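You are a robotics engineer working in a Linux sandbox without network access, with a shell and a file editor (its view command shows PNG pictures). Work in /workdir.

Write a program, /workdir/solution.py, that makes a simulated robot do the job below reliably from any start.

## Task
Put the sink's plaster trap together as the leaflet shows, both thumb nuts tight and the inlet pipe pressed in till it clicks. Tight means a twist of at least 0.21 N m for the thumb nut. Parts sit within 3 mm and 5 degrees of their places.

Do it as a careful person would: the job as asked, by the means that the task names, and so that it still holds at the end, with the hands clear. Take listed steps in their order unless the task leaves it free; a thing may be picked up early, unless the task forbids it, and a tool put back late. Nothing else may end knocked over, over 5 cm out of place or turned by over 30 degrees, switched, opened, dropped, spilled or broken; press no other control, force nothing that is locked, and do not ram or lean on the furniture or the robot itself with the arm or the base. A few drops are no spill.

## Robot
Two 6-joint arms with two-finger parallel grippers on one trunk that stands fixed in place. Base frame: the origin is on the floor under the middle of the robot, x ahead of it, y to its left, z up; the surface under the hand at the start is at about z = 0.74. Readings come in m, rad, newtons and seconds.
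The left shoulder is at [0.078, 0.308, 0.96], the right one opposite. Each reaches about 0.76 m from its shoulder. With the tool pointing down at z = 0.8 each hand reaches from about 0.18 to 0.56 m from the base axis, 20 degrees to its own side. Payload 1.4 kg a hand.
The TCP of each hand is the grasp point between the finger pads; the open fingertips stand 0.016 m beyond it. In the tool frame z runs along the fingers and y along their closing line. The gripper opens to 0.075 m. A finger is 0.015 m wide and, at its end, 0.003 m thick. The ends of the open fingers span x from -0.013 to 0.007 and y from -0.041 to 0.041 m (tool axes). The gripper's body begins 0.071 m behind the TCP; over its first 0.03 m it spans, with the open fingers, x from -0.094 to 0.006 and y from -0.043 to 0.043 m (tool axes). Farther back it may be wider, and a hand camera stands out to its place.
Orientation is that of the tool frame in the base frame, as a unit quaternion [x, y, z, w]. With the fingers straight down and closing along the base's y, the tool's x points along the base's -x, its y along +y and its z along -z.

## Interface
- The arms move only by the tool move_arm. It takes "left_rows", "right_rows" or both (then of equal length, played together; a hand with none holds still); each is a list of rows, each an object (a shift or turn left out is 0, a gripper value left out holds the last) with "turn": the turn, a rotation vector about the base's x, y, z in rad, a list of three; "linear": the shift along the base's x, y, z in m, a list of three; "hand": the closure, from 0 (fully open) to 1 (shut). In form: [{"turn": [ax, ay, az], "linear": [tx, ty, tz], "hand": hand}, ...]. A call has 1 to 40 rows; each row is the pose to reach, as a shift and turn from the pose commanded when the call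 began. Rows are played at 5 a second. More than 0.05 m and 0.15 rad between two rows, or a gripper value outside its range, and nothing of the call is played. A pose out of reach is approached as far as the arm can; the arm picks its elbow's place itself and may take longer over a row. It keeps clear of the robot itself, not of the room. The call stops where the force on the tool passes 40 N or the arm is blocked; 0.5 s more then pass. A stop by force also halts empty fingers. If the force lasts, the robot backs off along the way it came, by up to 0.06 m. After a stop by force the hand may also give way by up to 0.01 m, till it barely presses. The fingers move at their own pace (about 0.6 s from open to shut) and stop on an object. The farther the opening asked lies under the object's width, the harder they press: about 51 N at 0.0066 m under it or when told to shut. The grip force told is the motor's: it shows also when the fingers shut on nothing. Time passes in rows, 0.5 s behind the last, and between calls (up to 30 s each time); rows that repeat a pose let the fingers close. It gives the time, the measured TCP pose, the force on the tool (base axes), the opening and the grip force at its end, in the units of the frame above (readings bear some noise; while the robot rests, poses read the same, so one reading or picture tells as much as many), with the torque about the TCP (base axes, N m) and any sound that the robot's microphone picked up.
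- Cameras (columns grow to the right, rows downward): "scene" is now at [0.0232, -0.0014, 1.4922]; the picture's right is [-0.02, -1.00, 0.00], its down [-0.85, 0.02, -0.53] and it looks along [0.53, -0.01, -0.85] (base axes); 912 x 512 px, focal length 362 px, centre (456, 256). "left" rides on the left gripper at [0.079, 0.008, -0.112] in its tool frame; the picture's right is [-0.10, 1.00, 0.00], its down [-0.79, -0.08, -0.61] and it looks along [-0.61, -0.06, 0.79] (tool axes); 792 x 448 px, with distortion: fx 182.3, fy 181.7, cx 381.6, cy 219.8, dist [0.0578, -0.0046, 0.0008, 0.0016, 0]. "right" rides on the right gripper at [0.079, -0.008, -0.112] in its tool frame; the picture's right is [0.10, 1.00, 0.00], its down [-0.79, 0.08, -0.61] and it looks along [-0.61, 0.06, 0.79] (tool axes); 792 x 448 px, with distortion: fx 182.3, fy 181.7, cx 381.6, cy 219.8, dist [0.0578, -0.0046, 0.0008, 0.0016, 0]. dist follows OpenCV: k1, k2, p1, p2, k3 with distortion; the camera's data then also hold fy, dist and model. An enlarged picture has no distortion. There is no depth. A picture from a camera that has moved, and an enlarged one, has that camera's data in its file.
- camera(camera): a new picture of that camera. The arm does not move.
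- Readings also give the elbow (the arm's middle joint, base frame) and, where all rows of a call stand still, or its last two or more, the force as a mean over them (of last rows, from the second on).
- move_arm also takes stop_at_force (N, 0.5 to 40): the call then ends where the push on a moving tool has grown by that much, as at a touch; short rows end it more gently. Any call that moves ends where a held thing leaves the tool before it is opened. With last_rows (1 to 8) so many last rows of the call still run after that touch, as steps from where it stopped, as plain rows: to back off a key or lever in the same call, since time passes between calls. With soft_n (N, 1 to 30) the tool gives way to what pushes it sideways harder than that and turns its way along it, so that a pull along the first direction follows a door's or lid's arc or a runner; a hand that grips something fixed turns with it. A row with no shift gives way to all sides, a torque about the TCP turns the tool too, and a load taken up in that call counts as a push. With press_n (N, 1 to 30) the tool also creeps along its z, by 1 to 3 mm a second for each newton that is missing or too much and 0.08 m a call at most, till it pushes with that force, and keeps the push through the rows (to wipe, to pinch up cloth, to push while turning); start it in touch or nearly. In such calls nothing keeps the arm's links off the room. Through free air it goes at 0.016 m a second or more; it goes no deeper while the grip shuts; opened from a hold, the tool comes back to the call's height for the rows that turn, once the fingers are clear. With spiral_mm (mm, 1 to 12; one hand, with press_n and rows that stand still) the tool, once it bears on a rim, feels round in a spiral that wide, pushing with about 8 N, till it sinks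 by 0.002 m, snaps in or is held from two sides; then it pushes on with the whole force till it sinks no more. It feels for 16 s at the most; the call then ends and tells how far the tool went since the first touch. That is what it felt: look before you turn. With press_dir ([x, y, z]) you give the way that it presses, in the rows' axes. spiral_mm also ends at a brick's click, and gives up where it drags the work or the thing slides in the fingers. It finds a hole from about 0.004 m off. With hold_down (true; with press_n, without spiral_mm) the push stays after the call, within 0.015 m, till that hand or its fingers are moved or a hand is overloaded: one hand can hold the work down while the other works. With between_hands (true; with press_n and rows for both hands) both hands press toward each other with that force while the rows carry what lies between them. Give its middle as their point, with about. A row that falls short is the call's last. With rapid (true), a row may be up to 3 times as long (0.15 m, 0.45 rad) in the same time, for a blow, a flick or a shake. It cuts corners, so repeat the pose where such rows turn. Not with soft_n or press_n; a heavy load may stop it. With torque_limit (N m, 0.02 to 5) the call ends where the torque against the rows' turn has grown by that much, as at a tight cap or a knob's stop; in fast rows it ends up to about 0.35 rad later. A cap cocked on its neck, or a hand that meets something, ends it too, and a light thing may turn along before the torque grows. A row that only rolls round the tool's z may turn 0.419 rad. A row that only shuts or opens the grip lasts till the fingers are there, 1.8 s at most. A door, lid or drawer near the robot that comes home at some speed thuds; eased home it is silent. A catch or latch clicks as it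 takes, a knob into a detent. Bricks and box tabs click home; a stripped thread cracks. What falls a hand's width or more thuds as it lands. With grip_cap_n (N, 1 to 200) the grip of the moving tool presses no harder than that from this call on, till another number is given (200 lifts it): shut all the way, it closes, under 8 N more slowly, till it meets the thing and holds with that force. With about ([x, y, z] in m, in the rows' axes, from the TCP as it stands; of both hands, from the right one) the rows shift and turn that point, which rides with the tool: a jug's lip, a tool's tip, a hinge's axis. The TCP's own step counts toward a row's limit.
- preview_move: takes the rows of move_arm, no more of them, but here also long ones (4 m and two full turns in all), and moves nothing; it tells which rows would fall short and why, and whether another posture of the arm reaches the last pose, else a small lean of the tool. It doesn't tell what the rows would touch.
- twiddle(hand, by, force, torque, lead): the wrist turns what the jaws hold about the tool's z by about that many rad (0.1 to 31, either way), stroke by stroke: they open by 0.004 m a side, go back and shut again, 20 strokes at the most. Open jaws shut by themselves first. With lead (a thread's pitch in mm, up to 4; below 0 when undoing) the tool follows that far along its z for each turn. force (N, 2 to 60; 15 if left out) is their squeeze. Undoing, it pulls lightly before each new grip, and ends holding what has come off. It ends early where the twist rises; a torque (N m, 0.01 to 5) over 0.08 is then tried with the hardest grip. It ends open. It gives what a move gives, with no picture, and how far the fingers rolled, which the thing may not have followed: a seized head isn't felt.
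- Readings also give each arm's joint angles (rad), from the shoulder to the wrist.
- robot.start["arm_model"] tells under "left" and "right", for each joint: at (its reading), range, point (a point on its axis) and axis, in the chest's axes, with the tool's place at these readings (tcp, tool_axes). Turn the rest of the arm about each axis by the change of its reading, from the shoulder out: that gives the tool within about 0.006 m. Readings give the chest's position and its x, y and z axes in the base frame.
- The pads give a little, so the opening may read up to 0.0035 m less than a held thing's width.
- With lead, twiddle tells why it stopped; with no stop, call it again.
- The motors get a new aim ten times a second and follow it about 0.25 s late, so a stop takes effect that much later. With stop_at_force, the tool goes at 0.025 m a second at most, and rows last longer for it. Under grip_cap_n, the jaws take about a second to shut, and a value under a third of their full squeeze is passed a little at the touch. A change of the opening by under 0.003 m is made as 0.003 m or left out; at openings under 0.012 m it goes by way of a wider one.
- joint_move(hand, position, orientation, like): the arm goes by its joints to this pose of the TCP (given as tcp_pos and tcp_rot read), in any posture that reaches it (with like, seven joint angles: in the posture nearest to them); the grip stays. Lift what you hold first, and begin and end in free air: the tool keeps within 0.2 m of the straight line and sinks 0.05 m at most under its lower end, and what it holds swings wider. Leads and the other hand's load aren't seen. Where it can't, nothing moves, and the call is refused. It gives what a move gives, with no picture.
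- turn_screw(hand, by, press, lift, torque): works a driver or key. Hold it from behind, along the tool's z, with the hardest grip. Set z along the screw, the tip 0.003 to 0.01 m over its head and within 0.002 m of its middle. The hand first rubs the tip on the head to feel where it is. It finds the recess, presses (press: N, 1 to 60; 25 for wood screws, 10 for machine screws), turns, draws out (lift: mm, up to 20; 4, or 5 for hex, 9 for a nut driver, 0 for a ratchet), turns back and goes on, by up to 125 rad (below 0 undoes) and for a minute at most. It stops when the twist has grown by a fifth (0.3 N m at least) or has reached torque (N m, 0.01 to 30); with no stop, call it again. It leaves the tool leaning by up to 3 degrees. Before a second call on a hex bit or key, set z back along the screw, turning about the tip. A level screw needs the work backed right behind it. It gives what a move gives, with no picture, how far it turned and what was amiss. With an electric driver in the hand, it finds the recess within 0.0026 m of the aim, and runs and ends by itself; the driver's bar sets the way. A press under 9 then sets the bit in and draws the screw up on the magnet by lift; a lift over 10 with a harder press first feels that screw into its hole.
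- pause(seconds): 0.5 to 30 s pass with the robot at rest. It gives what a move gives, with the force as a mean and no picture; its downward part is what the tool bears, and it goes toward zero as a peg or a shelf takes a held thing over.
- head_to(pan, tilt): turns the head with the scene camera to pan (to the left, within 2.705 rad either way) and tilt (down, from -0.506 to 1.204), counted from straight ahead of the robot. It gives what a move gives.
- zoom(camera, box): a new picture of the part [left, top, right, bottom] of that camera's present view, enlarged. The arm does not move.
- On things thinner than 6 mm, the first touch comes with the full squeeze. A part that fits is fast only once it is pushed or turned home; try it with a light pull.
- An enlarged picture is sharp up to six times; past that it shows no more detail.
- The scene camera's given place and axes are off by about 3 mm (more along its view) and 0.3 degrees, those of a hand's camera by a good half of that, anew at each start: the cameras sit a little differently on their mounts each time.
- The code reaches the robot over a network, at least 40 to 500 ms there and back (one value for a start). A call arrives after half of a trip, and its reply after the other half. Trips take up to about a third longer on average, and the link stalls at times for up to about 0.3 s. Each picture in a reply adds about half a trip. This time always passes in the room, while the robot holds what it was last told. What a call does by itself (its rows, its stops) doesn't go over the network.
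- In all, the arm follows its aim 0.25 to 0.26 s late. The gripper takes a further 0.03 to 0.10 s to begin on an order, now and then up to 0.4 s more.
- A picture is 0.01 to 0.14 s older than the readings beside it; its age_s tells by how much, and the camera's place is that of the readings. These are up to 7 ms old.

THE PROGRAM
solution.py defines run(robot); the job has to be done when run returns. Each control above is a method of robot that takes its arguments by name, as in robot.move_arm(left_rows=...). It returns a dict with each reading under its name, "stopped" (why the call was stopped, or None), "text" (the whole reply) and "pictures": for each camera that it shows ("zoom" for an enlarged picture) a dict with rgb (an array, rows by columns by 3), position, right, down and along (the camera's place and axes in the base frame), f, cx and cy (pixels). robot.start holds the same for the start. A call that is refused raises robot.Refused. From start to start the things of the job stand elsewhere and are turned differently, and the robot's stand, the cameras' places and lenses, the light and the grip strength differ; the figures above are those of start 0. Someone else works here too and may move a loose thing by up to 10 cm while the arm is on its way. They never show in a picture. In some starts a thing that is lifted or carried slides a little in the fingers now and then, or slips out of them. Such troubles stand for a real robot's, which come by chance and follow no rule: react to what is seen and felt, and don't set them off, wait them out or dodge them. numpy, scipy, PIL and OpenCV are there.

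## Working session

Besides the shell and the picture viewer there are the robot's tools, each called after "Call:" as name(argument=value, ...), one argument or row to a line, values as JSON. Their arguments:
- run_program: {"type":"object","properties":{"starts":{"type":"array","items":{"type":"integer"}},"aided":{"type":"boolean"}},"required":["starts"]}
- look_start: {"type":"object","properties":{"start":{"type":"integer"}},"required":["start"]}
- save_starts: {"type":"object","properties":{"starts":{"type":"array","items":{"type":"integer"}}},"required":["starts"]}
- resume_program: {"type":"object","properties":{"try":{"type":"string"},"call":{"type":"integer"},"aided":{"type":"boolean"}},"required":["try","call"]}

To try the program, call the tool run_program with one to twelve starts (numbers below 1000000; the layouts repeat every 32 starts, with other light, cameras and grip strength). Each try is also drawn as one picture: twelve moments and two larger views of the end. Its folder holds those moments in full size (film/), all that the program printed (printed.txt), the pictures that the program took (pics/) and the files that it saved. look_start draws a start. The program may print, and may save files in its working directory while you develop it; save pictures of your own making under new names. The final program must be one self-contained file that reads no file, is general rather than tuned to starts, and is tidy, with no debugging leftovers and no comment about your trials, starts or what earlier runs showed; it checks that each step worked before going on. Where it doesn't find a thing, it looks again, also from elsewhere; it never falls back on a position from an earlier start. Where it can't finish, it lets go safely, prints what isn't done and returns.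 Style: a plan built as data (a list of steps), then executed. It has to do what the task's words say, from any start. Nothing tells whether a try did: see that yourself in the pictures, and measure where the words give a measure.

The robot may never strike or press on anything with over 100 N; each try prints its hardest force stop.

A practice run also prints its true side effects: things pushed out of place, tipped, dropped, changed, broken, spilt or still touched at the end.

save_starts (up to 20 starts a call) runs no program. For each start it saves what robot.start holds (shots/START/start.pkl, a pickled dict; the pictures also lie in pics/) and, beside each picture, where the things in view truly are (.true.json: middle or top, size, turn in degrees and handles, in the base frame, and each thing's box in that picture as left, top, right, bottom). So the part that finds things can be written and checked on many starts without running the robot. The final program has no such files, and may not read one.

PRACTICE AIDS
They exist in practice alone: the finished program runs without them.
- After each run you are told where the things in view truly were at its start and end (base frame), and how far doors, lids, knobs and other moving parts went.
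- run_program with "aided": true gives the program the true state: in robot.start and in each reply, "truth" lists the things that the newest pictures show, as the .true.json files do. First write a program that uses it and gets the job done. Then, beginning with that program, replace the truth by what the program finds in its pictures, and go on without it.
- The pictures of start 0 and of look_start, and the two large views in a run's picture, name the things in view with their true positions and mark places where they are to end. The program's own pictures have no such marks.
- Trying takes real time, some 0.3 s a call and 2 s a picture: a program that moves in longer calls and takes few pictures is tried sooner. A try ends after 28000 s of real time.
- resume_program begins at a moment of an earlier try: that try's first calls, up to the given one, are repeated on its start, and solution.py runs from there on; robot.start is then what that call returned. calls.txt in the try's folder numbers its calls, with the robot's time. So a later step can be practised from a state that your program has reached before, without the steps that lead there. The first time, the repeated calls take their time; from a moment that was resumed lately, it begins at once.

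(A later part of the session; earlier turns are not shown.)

```bash
cd /workdir; cat src/h_job.py
```

```text
# ---------------------------------------------------------------- skills

THREAD_START, PITCH, FLAT = 6 * MM, 1 * MM, 45
SNUG, TIGHT = 0.18, 0.37
PULL = 5
CLICKS = {"click", "snap"}
MOST_HOPS, MOST_TROUBLES = 16, 8


class Fitter:
    """Carries out steps: looks, plans one hop, makes it, and looks again."""

    def __init__(self, robot):
        self.world = World(robot)
        self.planner, self.tank = Planner(self.world), self.world.tank
        self.unsurveyed = list(self.world.arms.values())
        self.hops = self.troubles = 0

    # ---- moving and looking

    def begin(self):
        """Park the arms, and find the tank, the weirs and what stands fast round them."""
        world = self.world
        for arm in world.arms.values():
            arm.go([tucked(arm.joints()), PARK])
        world.turn_head(0.0, 1.0)
        view = world.overview()
        for parts in ([self.tank], world.weirs):
            world.locate(view, parts)
            if not any(part.known() for part in parts):
                self.hunt(parts[0])
        world.find_fixtures(world.wide_view())
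        world.locate(view, [part for part in world.loose_parts if not part.known()])
        world.find_table(view)

    def travel(self, arm, goal, opening=None):
        arm.go(self.planner.path(arm, goal, opening or arm.opening), opening=opening)

    def rise(self, arm, height, pull=0):
        """Draw the hand up as far as it reaches, and in where the arm would get too stretched.
        It may begin with a straight pull of some newtons."""
        shares = np.r_[np.zeros(pull), eased(height / 0.015)]
        tools = np.array([shifted(arm.target(), Z * height * share) for share in shares])
        elbow, wrist = arm.links(arm.joints())[1:3, :3, 3]
        inward, spare = (elbow - wrist) * (1, 1, 0) / np.linalg.norm(elbow - wrist), arm.reach(tools)[1]
        tools = shifted(tools, np.clip(np.clip(spare[0], 4 * MM, 8 * MM) - spare, 0, 0.02)[:, None] * inward)
        q, spare, room = arm.reach(tools)
        within, arm.trim = np.cumprod((spare > 2 * MM) & (room > 0.02)).sum(), np.zeros(3)
        if within > pull:
            forces = np.minimum(np.arange(within) + 1, pull * (1 - shares[:within] / shares[within - 1]))
            arm.bear(tools[:within], -forces, tools[0, :3, 3])

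    def hover(self, arm, point, distances, roll=0.0):
        """Bring the hand to where its camera looks at a point."""
        tools = np.array([pose(point) @ hold_at((0, 0, 0), heading, lean) @ pose(-Z * back)
                          for heading, lean, back in product(range(0, 360, 15), range(0, 61, 10), distances)])
        cost = self.planner.terrain().grasp_cost(arm, shifted(tools, -Z * 0.04), 0.04, 0.04)
        q = arm.reach(tools)[0]
        cost += 10 * np.linalg.norm(tools[:, :3, 3] - point, axis=1) + 3 * np.abs(q[:, 5] - roll)
        if not np.isfinite(cost).any():
            raise Trouble(f"the {arm.side} hand finds no place to look from")
        self.travel(arm, q[cost.argmin()], 0.04)

    def survey(self, arm):
        """Two looks at the tank from well above it, which show how the arm's joints are set."""
        for roll in (-0.6, 0.6):
            self.hover(arm, self.tank.middle(), (0.14, 0.18, 0.22), roll)
            if not any(self.world.look(arm.side, [self.world.face(self.tank)], margin=0.04)):
                raise Trouble(f"the {arm.side} hand's camera does not show the tank")

    def hunt(self, part):
        """Look for a part from elsewhere: with the hands' cameras, at one patch of the table after another.
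        Until the table is mapped, the hands stay high."""
        for arm, y in zip(self.world.arms.values(), (0.17, -0.2)):
            for x in (0.33, 0.5, 0.65):
                if self.world.table:
                    self.hover(arm, np.array([x, y, TABLE]), (0.22, 0.26, 0.3))
                else:
                    arm.go([tucked([0.4])])
                patch = np.array([(x - 0.14, y - 0.22), (x + 0.14, y + 0.22)])
                view = self.world.picture(arm.side, np.array(list(product(*patch.T, [TABLE]))))
                self.world.find(self.world.search(view, patch), part)
                if part.known():
                    break
            self.travel(arm, PARK)
            if part.known():
                return
        raise Trouble(f"the {part.name} is nowhere to be seen")

    def sight(self, arm, needed, also=(), margin=0.012):
        """Measure parts with the hand's camera. Of the needed ones the first must show; it may hide the others."""
        for part, shows in zip(needed, self.world.look(arm.side, [*needed, *also], margin)):
            if shows is False or (shows is None and part is needed[0]):
                raise Trouble(f"the {part.name} is not where it was")

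    def guides(self):
        """The parts that show where the seats are."""
        return list(dict.fromkeys([self.world.face(self.tank), self.tank]))

    # ---- carrying

    def grips(self, arm, part, skew=0.0):
        """Whether the fingers have stopped at the part's width."""
        return -3.5 * MM < arm.opening + MM - self.planner.handlings[part.name].width < (3.5 + skew / 2) * MM

    def check_grip(self, arm):
        if not self.grips(arm, arm.held):
            part, arm.held = arm.held, None
            part.lose()
            raise Trouble(f"the {part.name} is not in the fingers")

    def take(self, hop):
        arm, part, how = hop.arm, hop.part, hop.grasp

        def grip_pose(height):
            return shifted(part.steadied() @ how.take, Z * height)

        self.travel(arm, arm.solve(grip_pose(APPROACH)), self.planner.handlings[part.name].width + how.play)
        part.loosen()
        self.sight(arm, [self.world.face(part)], margin=0.025)
        arm.settle(grip_pose(0.02), 4 * MM)
        self.sight(arm, [self.world.face(part)])
        arm.settle(grip_pose(0), 3 * MM)
        if gap(arm.pose(), grip_pose(0))[0] > 7 * MM:
            raise Trouble(f"the fingers do not get round the {part.name}")
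        taken = inv(arm.pose()) @ part.steadied()
        arm.grip(0)
        if not self.grips(arm, part, how.skew):
            raise Trouble(f"the fingers miss the {part.name}")
        arm.held = part
        part.put(arm.pose() @ shifted(inv(how.hold), (apply(taken @ how.take, PAD) - PAD) * (1, 0, 1)),
                 gripped(2 + how.skew / 15, 3 + how.skew / 4), arm, PAD)

    def lift(self, hop, origin, height):
        """Lift what the hand has taken. A grip that is askew wedges a weir in the rack, so it takes a pull,
        and the weir swings as it comes out."""
        arm, part, start, askew = hop.arm, hop.part, hop.arm.target(), hop.grasp.askew()
        self.rise(arm, height, PULL * askew)
        if askew and gap(arm.pose(), start)[0] < 0.025:
            arm.slide(start, free=False)
            self.release(arm, origin, loose(2, 2))
            raise Trouble(f"the {part.name} sticks")
        self.check_grip(arm)
        if askew:
            part.loosen(gripped(3, 10, 0))
            self.world.look("scene", [part], 0.03)
        self.sight(arm, [part])

    def release(self, arm, T, deviations, parent=None):
        """Open the fingers and note that the part is left at T."""
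        part, arm.held = arm.held, None
        arm.grip(self.planner.handlings[part.name].width + RELEASE_PLAY)
        part.put(T, deviations, parent)

    def set_down(self, arm, goal):
        part, lift = arm.held, self.planner.handlings[arm.held.name].lift

        def tool_at(height):
            return shifted(goal, Z * height) @ inv(part.relative())

        self.travel(arm, arm.solve(tool_at(lift)))
        self.check_grip(arm)
        self.world.look(arm.side, [part])
        arm.slide(tool_at(-2 * MM), 0.008, free=False)
        if arm.error()[2] < -9 * MM:
            raise Trouble(f"the {part.name} does not come down to the table")
        self.release(arm, goal, loose(3, 3))
        self.rise(arm, lift)

    def drag(self, arm, goal):
        self.rise(arm, 3 * MM)
        arm.slide(shifted(goal, Z * 3 * MM) @ inv(self.tank.relative()), 0.01, free=False)
        arm.slide(goal @ inv(self.tank.relative()), free=False)
        self.release(arm, goal, loose(6, 4))
        self.rise(arm, 0.045)

    # ---- fitting

    def height(self, step):
        """How far the step's part is above its seat."""
        return (inv(self.tank.pose()) @ step.part.pose())[2, 3] - step.seat[2, 3]

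    def tool_over(self, hop, height, turn=0.0):
        """The tool's pose with the held part at a height above its seat, turned clockwise by some degrees."""
        goal = shifted(hop.goal, Z * (height + hop.step.seat[2, 3] - hop.goal[2, 3]))
        return self.tank.pose() @ goal @ spin(Z, -turn * DEG) @ inv(hop.part.relative())

    def gauge(self, hop):
        """Measure the held part and its seat. The hand's camera sees a weir edge-on, so where that may have
        swung, the head's camera has the last word."""
        self.sight(hop.arm, [hop.part], self.guides())
        hop.part.loosen(gripped(3, 4, 0) * hop.grasp.askew())
        self.world.look("scene", [hop.part] + self.guides())

    def enter(self, hop):
        """Bring the held part into the mouth of its seat; a nut is turned on by half a turn."""
        arm, part, step = hop.arm, hop.part, hop.step
        turn = -90 * (step.fasten == "screw")
        self.travel(arm, arm.solve(self.tool_over(hop, step.hover, turn)))
        self.check_grip(arm)
        self.sight(arm, [part, self.world.face(self.tank)])
        for attempt in range(4):
            arm.slide(self.tool_over(hop, step.mouth + 7 * MM, turn), free=False)
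            self.gauge(hop)
            heights = step.mouth + np.r_[np.linspace(6, -6, 12), np.linspace(-6, -14, 8)] * MM
            arm.shake([self.tool_over(hop, max(height, -4 * MM), turn) for height in heights], 0.6 + 0.2 * attempt)
            if turn:
                arm.bear([self.tool_over(hop, THREAD_START, turn * (1 - 2 * share)) for share in eased(15)],
                         3, part.middle())
            elif step.inside < self.height(step) < step.mouth - 3 * MM:
                arm.take_up(Z)
                arm.shake([arm.target()] * 4, 0.8)
            self.check_grip(arm)
            if self.height(step) < step.inside:
                return
            self.rise(arm, 0.025)
            part.loosen(gripped(2.5, 3))
        raise Trouble(f"the {part.name} does not go in")

    def lower(self, hop):
        arm, step, drop = hop.arm, hop.step, hop.goal[2, 3] - hop.step.seat[2, 3]
        arm.slide(self.tool_over(hop, drop - 2 * MM), 0.008, free=False)
        stuck = self.height(step) > drop + 6 * MM
        self.release(arm, self.tank.pose() @ shifted(hop.goal, Z * (stuck * self.height(step) - drop)),
                     spread((0.7, 0.7, 1.5 + 4 * stuck), 0.7), self.tank)
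        self.rise(arm, max(step.hover - drop - 0.03, 0.035))

    def stroke(self, arm, nut, stops, force, limit):
        """Roll the open fingers back round a nut, grip it and turn it on from stop to stop (degrees) till the
        twist passes a limit, bearing down so that the tank stays put. Returns the last twist and stop."""
        def tool(roll):
            top = apply(nut.pose(), Z * NUT_HEIGHT * MM)
            out = top - arm.links(PARK)[0, :3, 3]
            return hold_at(top / MM, np.arctan2(out[1], out[0]) / DEG - roll, 0)

        def rolls(start, end, pace):
            return [tool(start + (end - start) * share) for share in eased(abs(end - start) / pace)]

        arm.bear(rolls(arm.roll(), stops[0], 15), 0, nut.middle())
        self.tank.put(self.tank.pose(), loose(1.5, 4), pivot=nut.middle())
        self.world.belief.doubt(nut.name, spread((0, 0, 0.7), 0))
        self.sight(arm, [self.world.lid], [nut])
        arm.slide(tool(stops[0]), free=False)
        arm.grip(0)
        if not self.grips(arm, nut):
            raise Trouble(f"the fingers miss the {nut.name}")
        point = between(nut.pose(), self.tank.pose(), 0.25)[:3, 3]
        arm.bear([tool(stops[0])] * 4, np.linspace(0.25, 1, 4) * force, point)
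        for start, stop in zip(stops, stops[1:]):
            twist = arm.roll_torque(arm.bear(rolls(start, stop, 12), force, point))
            if twist > limit:
                break
        nut.local[2, 3] = max(nut.local[2, 3] - (stop - stops[0]) / 360 * PITCH, (RIM + LID_THICKNESS) * MM)
        arm.bear([arm.pose()] * 3, np.linspace(0.6, 0, 3) * force, point)
        arm.grip(0.044)
        return twist, stop

    def screw(self, hop):
        """Run a nut down in long strokes, then take it by its flats till two short ones in a row are hard."""
        arm, nut, step = hop.arm, hop.part, hop.step
        self.release(arm, self.tank.pose() @ shifted(hop.goal, Z * self.height(step)),
                     spread((0.3, 0.3, 1), 0.3), self.tank)
        twist, stop, tight = 0.0, 0, 0
        for _ in range(30):
            if twist < SNUG:
                pace, force = (30, 10) if self.height(step) < 3.5 * MM else (60, 4)
                twist, stop = self.stroke(arm, nut, np.arange(-90, 91, pace), force, SNUG)
            else:
                twist, stop = self.stroke(arm, nut, stop % FLAT + np.arange(-FLAT, 1, 7.5), 24, TIGHT)
                tight = tight + 1 if twist > TIGHT else 0
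            if tight == 2:
                step.done = True
                return self.rise(arm, 0.03)
        raise Trouble(f"the {nut.name} does not get tight")

    def press(self, hop):
        """Push harder and harder till the part is heard to click."""
        arm, part, step = hop.arm, hop.part, hop.step
        for force in (5, 12, 18, 22, 26, 30, 34):
            arm.bear([self.tool_over(hop, self.height(step) - MM)] * 4, force, part.middle())
            step.done = bool(CLICKS & set(self.world.sounds))
            if step.done:
                break
        arm.bear([arm.pose()] * 3, np.linspace(0.6, 0, 3) * force, part.middle())
        self.release(arm, self.tank.pose() @ hop.goal, spread((1, 1, 3), 2), self.tank)
        self.rise(arm, 0.035)
        if not step.done:
            raise Trouble(f"the {part.name} does not click")

    # ---- one step

    def make(self, hop):
        arm, part, step = hop.arm, hop.part, hop.step
        entered = step and step.entered()
        if arm.held is not part:
            origin = part.steadied()
            height = step.hover if step and part.parent else self.planner.handlings[part.name].lift
            self.take(hop)
            if part is self.tank:
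                return self.drag(arm, hop.goal)
            if not entered:
                self.lift(hop, origin, height)
        if not step:
            return self.set_down(arm, hop.goal)
        self.world.sounds.clear()
        if entered:
            hop.goal = hop.goal @ spin(Z, yaw_of(inv(self.tank.pose() @ hop.goal) @ part.pose()))
        else:
            self.enter(hop)
        getattr(self, step.fasten)(hop)

    def inspect(self, step):
        """See in a close picture how high a part is over its seat, or that it is not there at all."""
        world, part = self.world, step.part
        view = world.picture("scene", surface(self.tank, coarse=True), 0.03)
        for guide in self.guides():
            if guide is not part:
                world.measure(view, guide)
        felt = self.height(step)
        seat = self.tank.pose() @ step.seat @ spin(Z, yaw_of(inv(step.seat) @ part.relative()))

        def support_at(height):
            part.put(shifted(seat, Z * height), spread((0.7, 0.7, 1.2), 0.7), self.tank)
            fit = world.fit(view, part)
            return fit.support if fit and fit.shown > 0.1 else SEEN

        heights = np.r_[felt, np.arange(0, step.mouth + 6 * MM, 3 * MM)]
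        if support_at(max(heights, key=lambda height: support_at(height) + 0.15 * (height == felt))) < GONE:
            return part.lose()
        step.done = step.fasten == "lower" and self.height(step) < 3.5 * MM

    def let_go(self, arm, keep):
        """After a hop has failed: leave the tank, or a part in its seat, where it is; lift any other part
        clear and, unless it is among those to keep, put it down."""
        part, step = arm.held, self.planner.failures[-1].step
        if part is self.tank:
            self.release(arm, part.pose(), loose(6, 4))
        elif step and gap(part.pose(), self.tank.pose() @ step.seat)[0] < step.inside:
            self.release(arm, part.pose(), spread(3, 4), self.tank)
        else:
            self.rise(arm, np.clip(TABLE + 0.16 - part.middle()[2], 0, 0.1))
            if part not in keep:
                self.set_down(arm, self.planner.resting_place(arm))

    def withdraw(self, keep=()):
        """Park the arms."""
        for arm in self.world.arms.values():
            if arm.held:
                with suppress(Trouble):
                    self.check_grip(arm)
            if arm.held:
                self.let_go(arm, keep)
            if np.abs(arm.joints() - PARK).max() > 0.1:
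                if not arm.held:
                    arm.grip(min(arm.opening + 0.012, FULL_OPENING))
                    self.rise(arm, 0.05)
                self.travel(arm, PARK)

    def review(self, steps):
        """Look at the table and the tank, and strike off the steps that are done."""
        self.world.take_stock()
        if not self.tank.known():
            self.hunt(self.tank)
        for step in list(steps):
            if step.part.parent is self.tank and not step.done:
                self.inspect(step)
            if step.done:
                print(f"Done: {step.name}.")
                steps.remove(step)
                self.hops = self.troubles = 0

    def advance(self, steps):
        """Make the next hop towards the steps that are due; the later ones have a say in where things are put."""
        while self.unsurveyed:
            self.survey(self.unsurveyed[0])
            self.travel(self.unsurveyed.pop(0), PARK)
        self.planner.easiest_first(steps)
        part = steps[0].part
        if not part.known() or (part.parent is None and self.troubles == MOST_TROUBLES // 2):
            self.hunt(part)
        hop = self.planner.next_hop(steps)
        self.planner.failures.append(hop)
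        self.make(hop)
        self.planner.failures.pop()
        self.travel(hop.arm, PARK)

    def carry_out(self, steps):
        """Work till the list of steps is empty, or till one of them has taken too many tries."""
        while steps:
            if self.hops == MOST_HOPS or self.troubles == MOST_TROUBLES:
                raise Trouble("too many tries")
            self.hops += 1
            try:
                self.withdraw(keep=self.world.parts if self.troubles % 2 else self.world.weirs)
                self.review(steps)
                if steps:
                    self.advance(steps)
            except Trouble as trouble:
                print(f"Trying again: {trouble}.")
                self.troubles += 1


def run(robot):
    fitter = Fitter(robot)
    steps = assembly(fitter.world)
    try:
        fitter.begin()
        fitter.carry_out(steps)
    except (Trouble, robot.Refused) as trouble:
        print(f"Stopping: {trouble}.")
        with suppress(Trouble, robot.Refused):
            fitter.withdraw()
    print("Not done: " + "; ".join(step.name for step in steps) if steps else "The trap is put together.")
```

```bash
cd /workdir; cat src/g_plan.py
```

```text
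# ---------------------------------------------------------------- ways to hold the parts

PAD = np.array([-2, 0, 8]) * MM
RELEASE_PLAY, APPROACH = 9 * MM, 45 * MM


def hold_at(point, heading, lean):
    """The tool with its pads at a point (mm): pointing down, leaned towards x, then turned about z."""
    return pose(np.array(point) * MM) @ spin(Z, heading * DEG) @ spin(Y, np.pi - lean * DEG) @ pose(-PAD)


@dataclass
class Grasp:
    """Tool poses in the part's frame: where the fingers shut, and where they then hold it. They come
    with so much play, and askew by so many degrees."""
    take: np.ndarray
    hold: np.ndarray
    play: float
    skew: float
    cost: float

    def askew(self):
        return self.skew > 5


def grasp(point, heading, lean, cost=0.0, skew=0):
    hold = hold_at(point, heading, lean)
    return Grasp(hold @ pose(PAD) @ spin(X, skew * DEG) @ pose(-PAD), hold, 0.04 if abs(skew) > 10 else 0.022,
                 abs(skew), cost + min((lean / 50) ** 2, 1) + (skew / 15) ** 2)


@dataclass
class Handling:
    """The grasps of a part, its width in them, its lift off the table and the poses it is set down in."""
    grasps: list
    width: float
    lift: float
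    stands: list = field(default_factory=list)

    def each(self, name):
        return np.array([getattr(grasp, name) for grasp in self.grasps])


def weir_handling(colour):
    """By the middle of the top edge, or, from afar, by a corner and askew."""
    top = WEIR_HEIGHTS[colour]
    return Handling([grasp((0, 0, top - 9), 90, lean) for lean in range(-40, 41, 10)]
                    + [grasp((0, -40, top - depth), 90, lean, 5 - depth / 3, skew) for depth, lean, skew
                       in product((6, 9), (40, 48, 54, 59, 63, 66), range(-45, 46, 3))], 5 * MM, 0.1)


def handlings():
    upright = [np.eye(4)]
    nut = Handling([grasp((0, 0, 11.5), 0, lean) for lean in (-30, -15, 0, 15, 25, 32, 38, 44, 50)],
                   28 * MM, 0.045, upright)
    return {
        **{colour + " weir": weir_handling(colour) for colour in SLOTS},
        "tank": Handling([grasp((0, y, 79), heading, lean) for y, heading, lean
                          in product((-68, 68), (90, 270), range(-50, 51, 10))], 29 * MM, 0.045),
        "lid": Handling([grasp((x, 0, 17 + abs(lean) / 17), heading, lean, (x / 40) ** 2) for x, heading, lean
                         in product((-12, 2, 18, 33), (0, 180), (-51, -45, -38, -30, -15, 0, 15, 30, 38, 45, 51))],
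                        14.5 * MM, 0.05, turned(np.eye(4), 30)),
        "basket": Handling([grasp((0, 0, 68), 0, lean) for lean in range(-150, 151, 10)], 48 * MM, 0.07,
                           upright * 4 + turned(lying(basket_shape(), 87 * DEG), 30)),
        "first nut": nut,
        "second nut": nut,
        "pipe": Handling([grasp((0, 0, 52), 0, lean) for lean in range(-150, 151, 10)], 42 * MM, 0.06,
                         upright * 4 + turned(lying(pipe_shape(), 83 * DEG), 30)),
    }


# ---------------------------------------------------------------- obstacles and reach

def shortage(value, least, ample):
    """A cost that grows from 0 to 1 as a value falls from ample to least, and is infinite below."""
    share = np.maximum(ample - value, 0) / (ample - least)
    return np.where(share > 1, np.inf, share ** 2)


def reach_cost(arm, tools, rise):
    """How hard it is for the arm to be at the tool poses and that far above them."""
    costs = []
    for height in (0, rise):
        _, spare, room = arm.reach(shifted(tools, Z * height))
        costs.append(2 * shortage(spare, 3 * MM, 0.035) + 2 * shortage(room, 0.08, 0.35))
    radius = np.linalg.norm(tools[..., :2, 3] - arm.links(PARK)[0, :2, 3], axis=-1)
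    return np.maximum(*costs) + 0.3 * radius


def surface(part, T=None, coarse=False):
    """Points on a part where it is, or at the given poses."""
    step = 2.5 * part.shape.step if coarse else 0.6 * part.shape.step
    return apply(part.pose() if T is None else T, part.shape.cloud(step))


class Terrain:
    """The heights of the things on the table, each widened by a few margins."""

    CELL, CORNER, CELLS = 2 * MM, np.array([-0.1, -0.8]), np.array([560, 800])
    MARGINS = np.array([2, 6, 12, 24]) * MM

    def __init__(self, *clouds):
        points = np.vstack(clouds)
        heights = np.zeros(self.CELLS, np.float32)
        np.maximum.at(heights.ravel(), self.index(points), points[:, 2])
        discs = [cv2.getStructuringElement(cv2.MORPH_ELLIPSE, (size, size))
                 for size in 2 * np.rint(self.MARGINS / self.CELL).astype(int) + 1]
        self.levels = [cv2.dilate(heights, disc).ravel() + np.float32(0.7 * margin)
                       for disc, margin in zip(discs, self.MARGINS)]

    def index(self, points):
        row, column = (np.clip((points[..., k] - self.CORNER[k]) / self.CELL, 0, self.CELLS[k] - 1).astype(np.int32)
                       for k in (0, 1))
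        return row * self.CELLS[1] + column

    def cost(self, poses, points, prices, above_table=-1.0):
        """For a cloud at each of the poses, the price of the widest margin that it keeps (or of none)."""
        kept = []
        for batch in np.array_split(poses.astype(np.float32), len(poses) // 500 + 1):
            p = np.swapaxes(batch[:, :3, :3] @ points.T.astype(np.float32) + batch[:, :3, 3:], 1, 2)
            cells, z = self.index(p), p[..., 2]
            kept.append(sum((z > level[cells]).all(1) for level in self.levels) * (z.min(1) > TABLE + above_table))
        return np.array(prices, float)[np.concatenate(kept)]

    def hand_cost(self, tools, opening):
        opening = round(opening / MM)
        cost = self.cost(tools, finger_points(opening), (np.inf, 1.5, 0.3, 0, 0), 0.5 * MM)
        free = np.isfinite(cost)
        lowest = apply(tools[free], palm_points(opening))[..., 2].min(1, initial=np.inf)
        cost[free] += (self.cost(tools[free], palm_points(opening), (np.inf, np.inf, 2.5, 0.6, 0))
                       + 2 * shortage(lowest - TABLE, 0, 0.018))
        return cost

    def arm_cost(self, arm, q, opening):
        *frames, tools = arm.links(q)
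        cost = self.hand_cost(tools, opening)
        for shape, poses in zip(LINK_SHAPES[1:], frames[1:]):
            free = np.isfinite(cost)
            cost[free] += self.cost(poses[free], shape.cloud(0.036), (np.inf, np.inf, np.inf, 1, 0))
        return cost

    def grasp_cost(self, arm, tools, opening, rise):
        """The cost of reach and of tight spots for an array of tool poses."""
        cost = reach_cost(arm, tools, rise)
        free = np.isfinite(cost)
        cost[free] += self.arm_cost(arm, arm.reach(tools[free])[0], opening)
        return cost


# ---------------------------------------------------------------- routes

HOP_COST, DRAG_COST = 3.0, 3.0
SAG = 25 * MM


@dataclass(eq=False)
class Step:
    """A part, its seat in the tank's frame and the skill that fastens it. Steps with one number may go in
    any order. Heights count from the seat: the part comes down from hover, meets its guides at mouth
    and is well in them at inside. It may be let go at any of the drops."""
    number: int
    name: str
    part: Part
    seat: np.ndarray
    hover: float
    mouth: float
    inside: float
    fasten: str = "lower"
    most_lean: float = 50 * DEG
    drops: tuple = (0.0,)
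    done: bool = False

    def entered(self):
        return isinstance(self.part.parent, Part) and (self.part.relative() - self.seat)[2, 3] < self.inside


@dataclass
class Hop:
    """One carry. Its goal is on the table or, with a step, in the tank's frame."""
    arm: Arm
    part: Part
    grasp: Grasp
    goal: np.ndarray
    step: Step = None


def variants(part, poses):
    """The poses with each of the turns that make no difference to the part."""
    count = part.shape.symmetry
    return poses[..., None, :, :] @ spin(Z, np.arange(count) * 2 * np.pi / count)


class Planner:
    """Chooses arms, grasps, resting places and paths."""

    def __init__(self, world):
        self.world, self.arms, self.tank = world, list(world.arms.values()), world.tank
        self.handlings = handlings()
        self.failures = []

    def terrain(self, but=()):
        held = [arm.held for arm in self.arms]
        return Terrain(self.world.clutter + Z * 0.04, *map(surface, self.world.known([*but, *held])))

    def table(self, terrain, part, poses, taking, rise):
        """Costs by arm, pose, grasp and variant of taking the part at, or bringing it to, the poses."""
        handling = self.handlings[part.name]
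        tools = variants(part, poses)[:, None] @ handling.each("take" if taking else "hold")[:, None]
        plays = handling.each("play") if taking else np.full(len(handling.grasps), RELEASE_PLAY)
        costs = np.empty((2, *tools.shape[:3]))
        for play in set(plays):
            costs[:, :, plays == play] = [terrain.grasp_cost(arm, tools[:, plays == play], handling.width + play, rise)
                                          for arm in self.arms]
        return costs + taking * handling.each("cost")[:, None]

    def take_costs(self, part, without=()):
        """By arm, grasp and variant, for the part where it is. A full hand can only keep what it has."""
        handling = self.handlings[part.name]
        costs = self.table(self.terrain(without), part, part.steadied()[None], True, APPROACH)[:, 0]
        for hop in self.failures:
            if hop.part is part:
                unlike = np.array([np.hypot(gap(grasp.hold, hop.grasp.hold)[1] / DEG, grasp.skew - hop.grasp.skew)
                                   for grasp in handling.grasps])
                costs[self.arms.index(hop.arm)] += 0.3 + np.exp(-(unlike[:, None] / 12) ** 2)
        costs[[bool(arm.held) or part.parent in self.arms for arm in self.arms]] = np.inf
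        if part.parent in self.arms:
            unlike = np.abs(handling.each("hold") @ part.relative() - np.eye(4)).sum((1, 2))
            costs[self.arms.index(part.parent), unlike.argmin()] = 0
        return costs

    def easiest_first(self, steps):
        """Sort the steps that are due by how well their parts can be taken."""
        due = [step for step in steps if step.number == steps[0].number]
        steps[:len(due)] = sorted(due, key=lambda step: self.take_costs(step.part).min() if step.part.known() else np.inf)

    def movable(self, steps):
        return [step for step in steps if step.part.known() and step.part.parent is None
                and self.handlings[step.part.name].stands and np.isfinite(self.take_costs(step.part)).any()]

    def seat_costs(self, step, places, mind_others):
        """By arm, place of the tank, grasp and variant; also the poses of the variants in the tank's frame.
        What stands round the tank may be left out of account."""
        handling, tank = self.handlings[step.part.name], self.tank.pose()
        opening = handling.width + RELEASE_PLAY
        drops = np.repeat(step.drops, step.part.shape.symmetry)
        seats = shifted(np.tile(variants(step.part, step.seat), (len(step.drops), 1, 1)), drops[:, None] * Z)
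        holds, which = np.unique(handling.each("hold").round(9), axis=0, return_inverse=True)
        tools = seats @ holds[:, None]
        inside = [part for part in self.world.known([step.part]) if part.root() is self.tank]
        base = Terrain(*map(surface, inside)).hand_cost((tank @ tools).reshape(-1, 4, 4), opening).reshape(tools.shape[:2])
        base += drops / 0.02
        base[tilt_of(tools @ spin(Y, np.pi)) > step.most_lean + DEG] = np.inf
        free = np.isfinite(base)
        rise = (step.hover - np.broadcast_to(drops, base.shape)[free])[:, None]
        rolls = (-90, 0, 90) if step.fasten == "screw" else (0,)
        costs = np.full((2, len(places), *base.shape), np.inf)
        placed, others = places[:, None] @ tools[free], mind_others and self.terrain([step.part, *inside])
        for arm, cost in zip(self.arms, costs):
            reach = np.max([reach_cost(arm, placed @ spin(Z, roll * DEG), rise) for roll in rolls], 0)
            if others:
                within = np.isfinite(reach)
                reach[within] += others.arm_cost(arm, arm.reach(placed[within])[0], opening) / 2
            cost[:, free] = base[free] + reach
        return costs[:, :, which.ravel()], seats

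    def spots(self, terrain, part):
        """Poses in which the part can be set down clear of everything, and their costs."""
        stands = self.handlings[part.name].stands or turned(np.eye(4), 30, 180)
        grid = product(np.arange(0.21, 0.62, 0.025), np.arange(-0.315, 0.32, 0.035), stands)
        poses = np.array([shifted(T, (x, y, TABLE)) for x, y, T in grid]).reshape(-1, 4, 4)
        cloud = surface(part, np.eye(4), coarse=True)
        cost = terrain.cost(poses, cloud, (np.inf, np.inf, np.inf, 1, 0))
        cost[~self.world.on_top(apply(poses, np.clip(cloud, -0.07, 0.07) * (1, 0.7, 1)), 0.012).all(1)] = np.inf
        for hop in self.failures:
            if not hop.step:
                cost += 3 * (np.linalg.norm((poses - hop.goal)[:, :3, 3], axis=1) < 0.07)
        free = np.random.default_rng(0).permutation(np.flatnonzero(np.isfinite(cost)))[:500]
        return poses[free], cost[free]

    def resting_place(self, arm):
        """The easiest pose in which the arm can put down what it holds."""
        part, terrain, handling = arm.held, self.terrain(), self.handlings[arm.held.name]
        spots, costs = self.spots(terrain, part)
        goals = variants(part, spots).reshape(-1, 4, 4)
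        costs = np.repeat(costs, part.shape.symmetry) + terrain.grasp_cost(
            arm, goals @ inv(part.relative()), handling.width + RELEASE_PLAY, handling.lift)
        if not np.isfinite(costs).any():
            raise Trouble(f"there is no room to put the {part.name} down")
        return goals[costs.argmin()]

    def route(self, step, place=None, swept=None):
        """The first hop of the cheapest chain of carries that seats the part. With a place for the tank
        and the points that it sweeps on its way there, the part waits clear of those."""
        part, handling = step.part, self.handlings[step.part.name]
        terrain, take = self.terrain(but=[part]), self.take_costs(part)
        seat, seats = self.seat_costs(step, (self.tank.pose() if place is None else place)[None], place is None)
        seat = seat[:, 0]
        chains = [] if swept is not None else [(seat, seats, step)]
        if handling.stands and not step.entered() and (not chains or (take.min(2) + seat.min(2)).min() > HOP_COST):
            spots, spot_costs = self.spots(terrain, part)
            give = self.table(terrain, part, spots, False, handling.lift) + spot_costs[:, None, None]
            again = give.min(3) + handling.each("cost") + HOP_COST
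            to_go = seat.min(2)
            extra = 0 if swept is None else Terrain(swept).cost(
                spots, surface(part, np.eye(4), coarse=True), (np.inf, np.inf, np.inf, 3, 0))
            for _ in range(2 * bool(len(spots))):
                resting = (again + to_go[:, None]).min((0, 2)) + extra
                onward = (give + resting[:, None, None]).swapaxes(1, 2).reshape(*to_go.shape, -1)
                chains.append((onward, variants(part, spots).reshape(-1, 4, 4), None))
                to_go, extra = onward.min(2), 0
        totals = np.array([take.min(2) + costs.min(2) for costs, _, _ in chains])
        if not np.isfinite(totals).any():
            raise Trouble(f"there is no way to bring the {part.name} to its place")
        chain, a, g = np.unravel_index(totals.argmin(), totals.shape)
        (costs, goals, seating), chosen = chains[chain], handling.grasps[g]
        chosen = replace(chosen, take=variants(part, np.eye(4))[take[a, g].argmin()] @ chosen.take)
        return Hop(self.arms[a], part, chosen, goals[costs[a, g].argmin()], seating)

    def step_costs(self, step, places, mind_others=True):
        """What a step would cost with the tank at each of the places."""
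        take = self.take_costs(step.part).min(2) if step.part.known() else np.inf
        if not np.isfinite(take).any():
            take = np.full((2, 1), HOP_COST)
        if self.handlings[step.part.name].stands:
            take = np.minimum(take, take.min() + HOP_COST + self.handlings[step.part.name].each("cost"))
        return (self.seat_costs(step, places, mind_others)[0].min(3) + take[:, None]).min((0, 2))

    def drag(self, steps, clear_of=None):
        """A hop that brings the tank to where the steps are easiest, or one that clears its way there;
        None if it is best left where it is. It may have to end clear of some points."""
        world, here = self.world, self.tank.pose()
        if clear_of is None and self.step_costs(steps[0], here[None])[0] < HOP_COST:
            return None
        grid = product(np.arange(0.28, 0.58, 0.025), np.arange(-0.24, 0.25, 0.03), np.arange(-60, 61, 15) * DEG)
        places = np.array([here] + [on_table(x, y, yaw_of(here) + turn) for x, y, turn in grid])
        cloud = surface(self.tank, np.eye(4), coarse=True)
        places = places[world.on_top(apply(places, cloud[cloud[:, 2] < MM]), 0.012).all(1)
                        | (np.arange(len(places)) == 0)]
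        ways = np.array([[between(here, T, share) for share in (0.2, 0.4, 0.6, 0.8, 1)] for T in places])
        movable = self.movable(steps)
        fixed = self.terrain([step.part for step in movable] + [part for part in world.parts if part.root() is self.tank])
        cost = fixed.cost(ways.reshape(-1, 4, 4), cloud, (np.inf, np.inf, 3, 1, 0)).reshape(-1, 5).max(1)
        cost[0] = 0
        places, ways, cost = (a[np.isfinite(cost)] for a in (places, ways, cost))
        pull = self.table(fixed, self.tank, places, False, 0.045)[..., 0] + self.take_costs(self.tank)[:, None, :, 0]
        blocked = np.array([Terrain(surface(step.part)).cost(ways.reshape(-1, 4, 4), cloud, (1, 1, 1, 0, 0))
                            .reshape(-1, 5).max(1) for step in movable]).reshape(-1, len(places))
        cost += DRAG_COST + pull.min((0, 2)) + HOP_COST * blocked.sum(0)
        cost[0] = 0
        if clear_of is not None:
            cost += Terrain(clear_of).cost(places, cloud, (np.inf, np.inf, np.inf, 1, 0))
        free = np.isfinite(cost)
        cost[free] += self.step_costs(steps[0], places[free])
        free = np.isfinite(cost)
        for step in steps[1:]:
            later = np.minimum(self.step_costs(step, places[free], False), 100)
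            cost[free] += np.minimum(later, later.min(initial=100) + 2 * DRAG_COST)
        while best := cost.argmin():
            if not blocked[:, best].any():
                a, g = np.unravel_index(pull[:, best].argmin(), pull[:, best].shape)
                return Hop(self.arms[a], self.tank, self.handlings["tank"].grasps[g], places[best])
            swept = np.vstack([surface(self.tank, between(here, places[best], share)) for share in np.linspace(0, 1, 9)])
            with suppress(Trouble):
                return self.route(movable[blocked[:, best].argmax()], places[best], swept)
            cost[blocked.any(0) & (np.linalg.norm((places - places[best])[:, :3, 3], axis=1) < 0.045)] = np.inf
        return None

    def make_room(self, steps):
        """A hop that takes away what keeps the hands from the first step's part; None if nothing does."""
        part = steps[0].part
        now = self.take_costs(part)
        if now.min() < HOP_COST or part.parent:
            return None
        movable = self.movable(steps[1:])
        without = [step.part for step in movable]
        costs = self.take_costs(part, without)
        if tank_in_way := not np.isfinite(costs).any():
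            costs = self.take_costs(part, without + [other for other in self.world.parts if other.root() is self.tank])
        a, g, variant = np.unravel_index(costs.argmin(), costs.shape)
        if not costs.min() + HOP_COST < now[a].min():
            return None
        tool = variants(part, part.steadied())[variant] @ self.handlings[part.name].grasps[g].take
        hand = apply(tool, hand_shape(70, True).cloud(5 * MM))
        hand = hand[hand[:, 2] < TABLE + 0.12]
        if tank_in_way:
            return self.drag(steps, hand)
        nearest = min(movable, key=lambda step: distance.cdist(surface(step.part, coarse=True), hand).min())
        return self.route(nearest, self.tank.pose(), hand)

    def next_hop(self, steps):
        return self.make_room(steps) or self.drag(steps) or self.route(steps[0])

    def path(self, arm, goal, opening):
        """Joint angles to pass through to get to the goal with a wide berth."""
        terrain, start = self.terrain(), arm.joints()

        def detours(q):
            above, spare, room = arm.reach(np.array([shifted(arm.links(q)[3], Z * up) for up in (0.05, 0.12)]))
            raised = list(above[(spare > 3 * MM) & (room > 0.03)])
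            return [[]] + [[via] for via in raised] + [
                before + [tucked(q)] for before in [[]] + [[via] for via in raised]]

        def leg_cost(a, b):
            length = gap(forward(arm.side, a), forward(arm.side, b))[0] + 0.15 * np.abs(b - a).max()
            q = np.linspace(a, b, int(length / 0.012) + 2)
            tools, width = arm.links(q)[3], round(opening / MM)
            clouds = [finger_points(width)] + ([surface(arm.held, arm.held.relative(), True)] if arm.held else [])
            tight = terrain.arm_cost(arm, q, opening) + sum(
                terrain.cost(tools, cloud, (np.inf, 8, 3, 0.5, 0), 0.01) for cloud in clouds)
            tight += terrain.cost(shifted(tools, -Z * SAG), clouds[-1], (4, 3, 2, 0.5, 0))
            return length * (1 + 4 * np.minimum(tight, 1000).mean()) + 0.05, np.isfinite(tight[1:]).all()

        best, legs = (np.inf, None), {}
        for out, back in product(detours(start), detours(goal)):
            points = [start, *out, *back[::-1], goal]
                key = a.tobytes() + b.tobytes()
                legs[key] = legs.get(key) or leg_cost(a, b)
            costs, free = zip(*(legs[a.tobytes() + b.tobytes()] for a, b in zip(points, points[1:])))
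            if all(free) and sum(costs) < best[0]:
                best = sum(costs), points[1:]
        if best[1] is None:
            raise Trouble(f"the {arm.side} arm finds no free way")
        return best[1]


def assembly(world):
    """The plan: the steps of the leaflet, in its order."""
    def at(x=0, y=0, z=0):
        return pose(np.array([x, y, z]) * MM)

    lid_top = RIM + LID_THICKNESS
    return [
        *(Step(1, f"slide the {weir.name} into its slots", weir, at(x=slot, z=FLOOR), 0.105, 0.08, 0.07,
               most_lean=70 * DEG, drops=(0, 0.015, 0.03, 0.045)) for weir, slot in zip(world.weirs, SLOTS.values())),
        Step(2, "stand the basket in its ring", world.basket, at(x=INLET_X, z=FLOOR), 0.105, 0.0094, 0.003),
        Step(3, "put the lid on", world.lid, at(z=RIM), 0.045, 0.02, 0.01, most_lean=52 * DEG),
        *(Step(4, f"tighten the {nut.name}", nut, at(y=y, z=lid_top), 0.045, 0.016, 0.009, "screw", 0)
          for nut, y in zip(world.nuts, (-STUD_Y, STUD_Y))),
        Step(5, "press the inlet pipe in", world.pipe, at(x=INLET_X, z=lid_top + 1), 0.045, 0.015, 0.006,
             "press", 20 * DEG),
    ]
```

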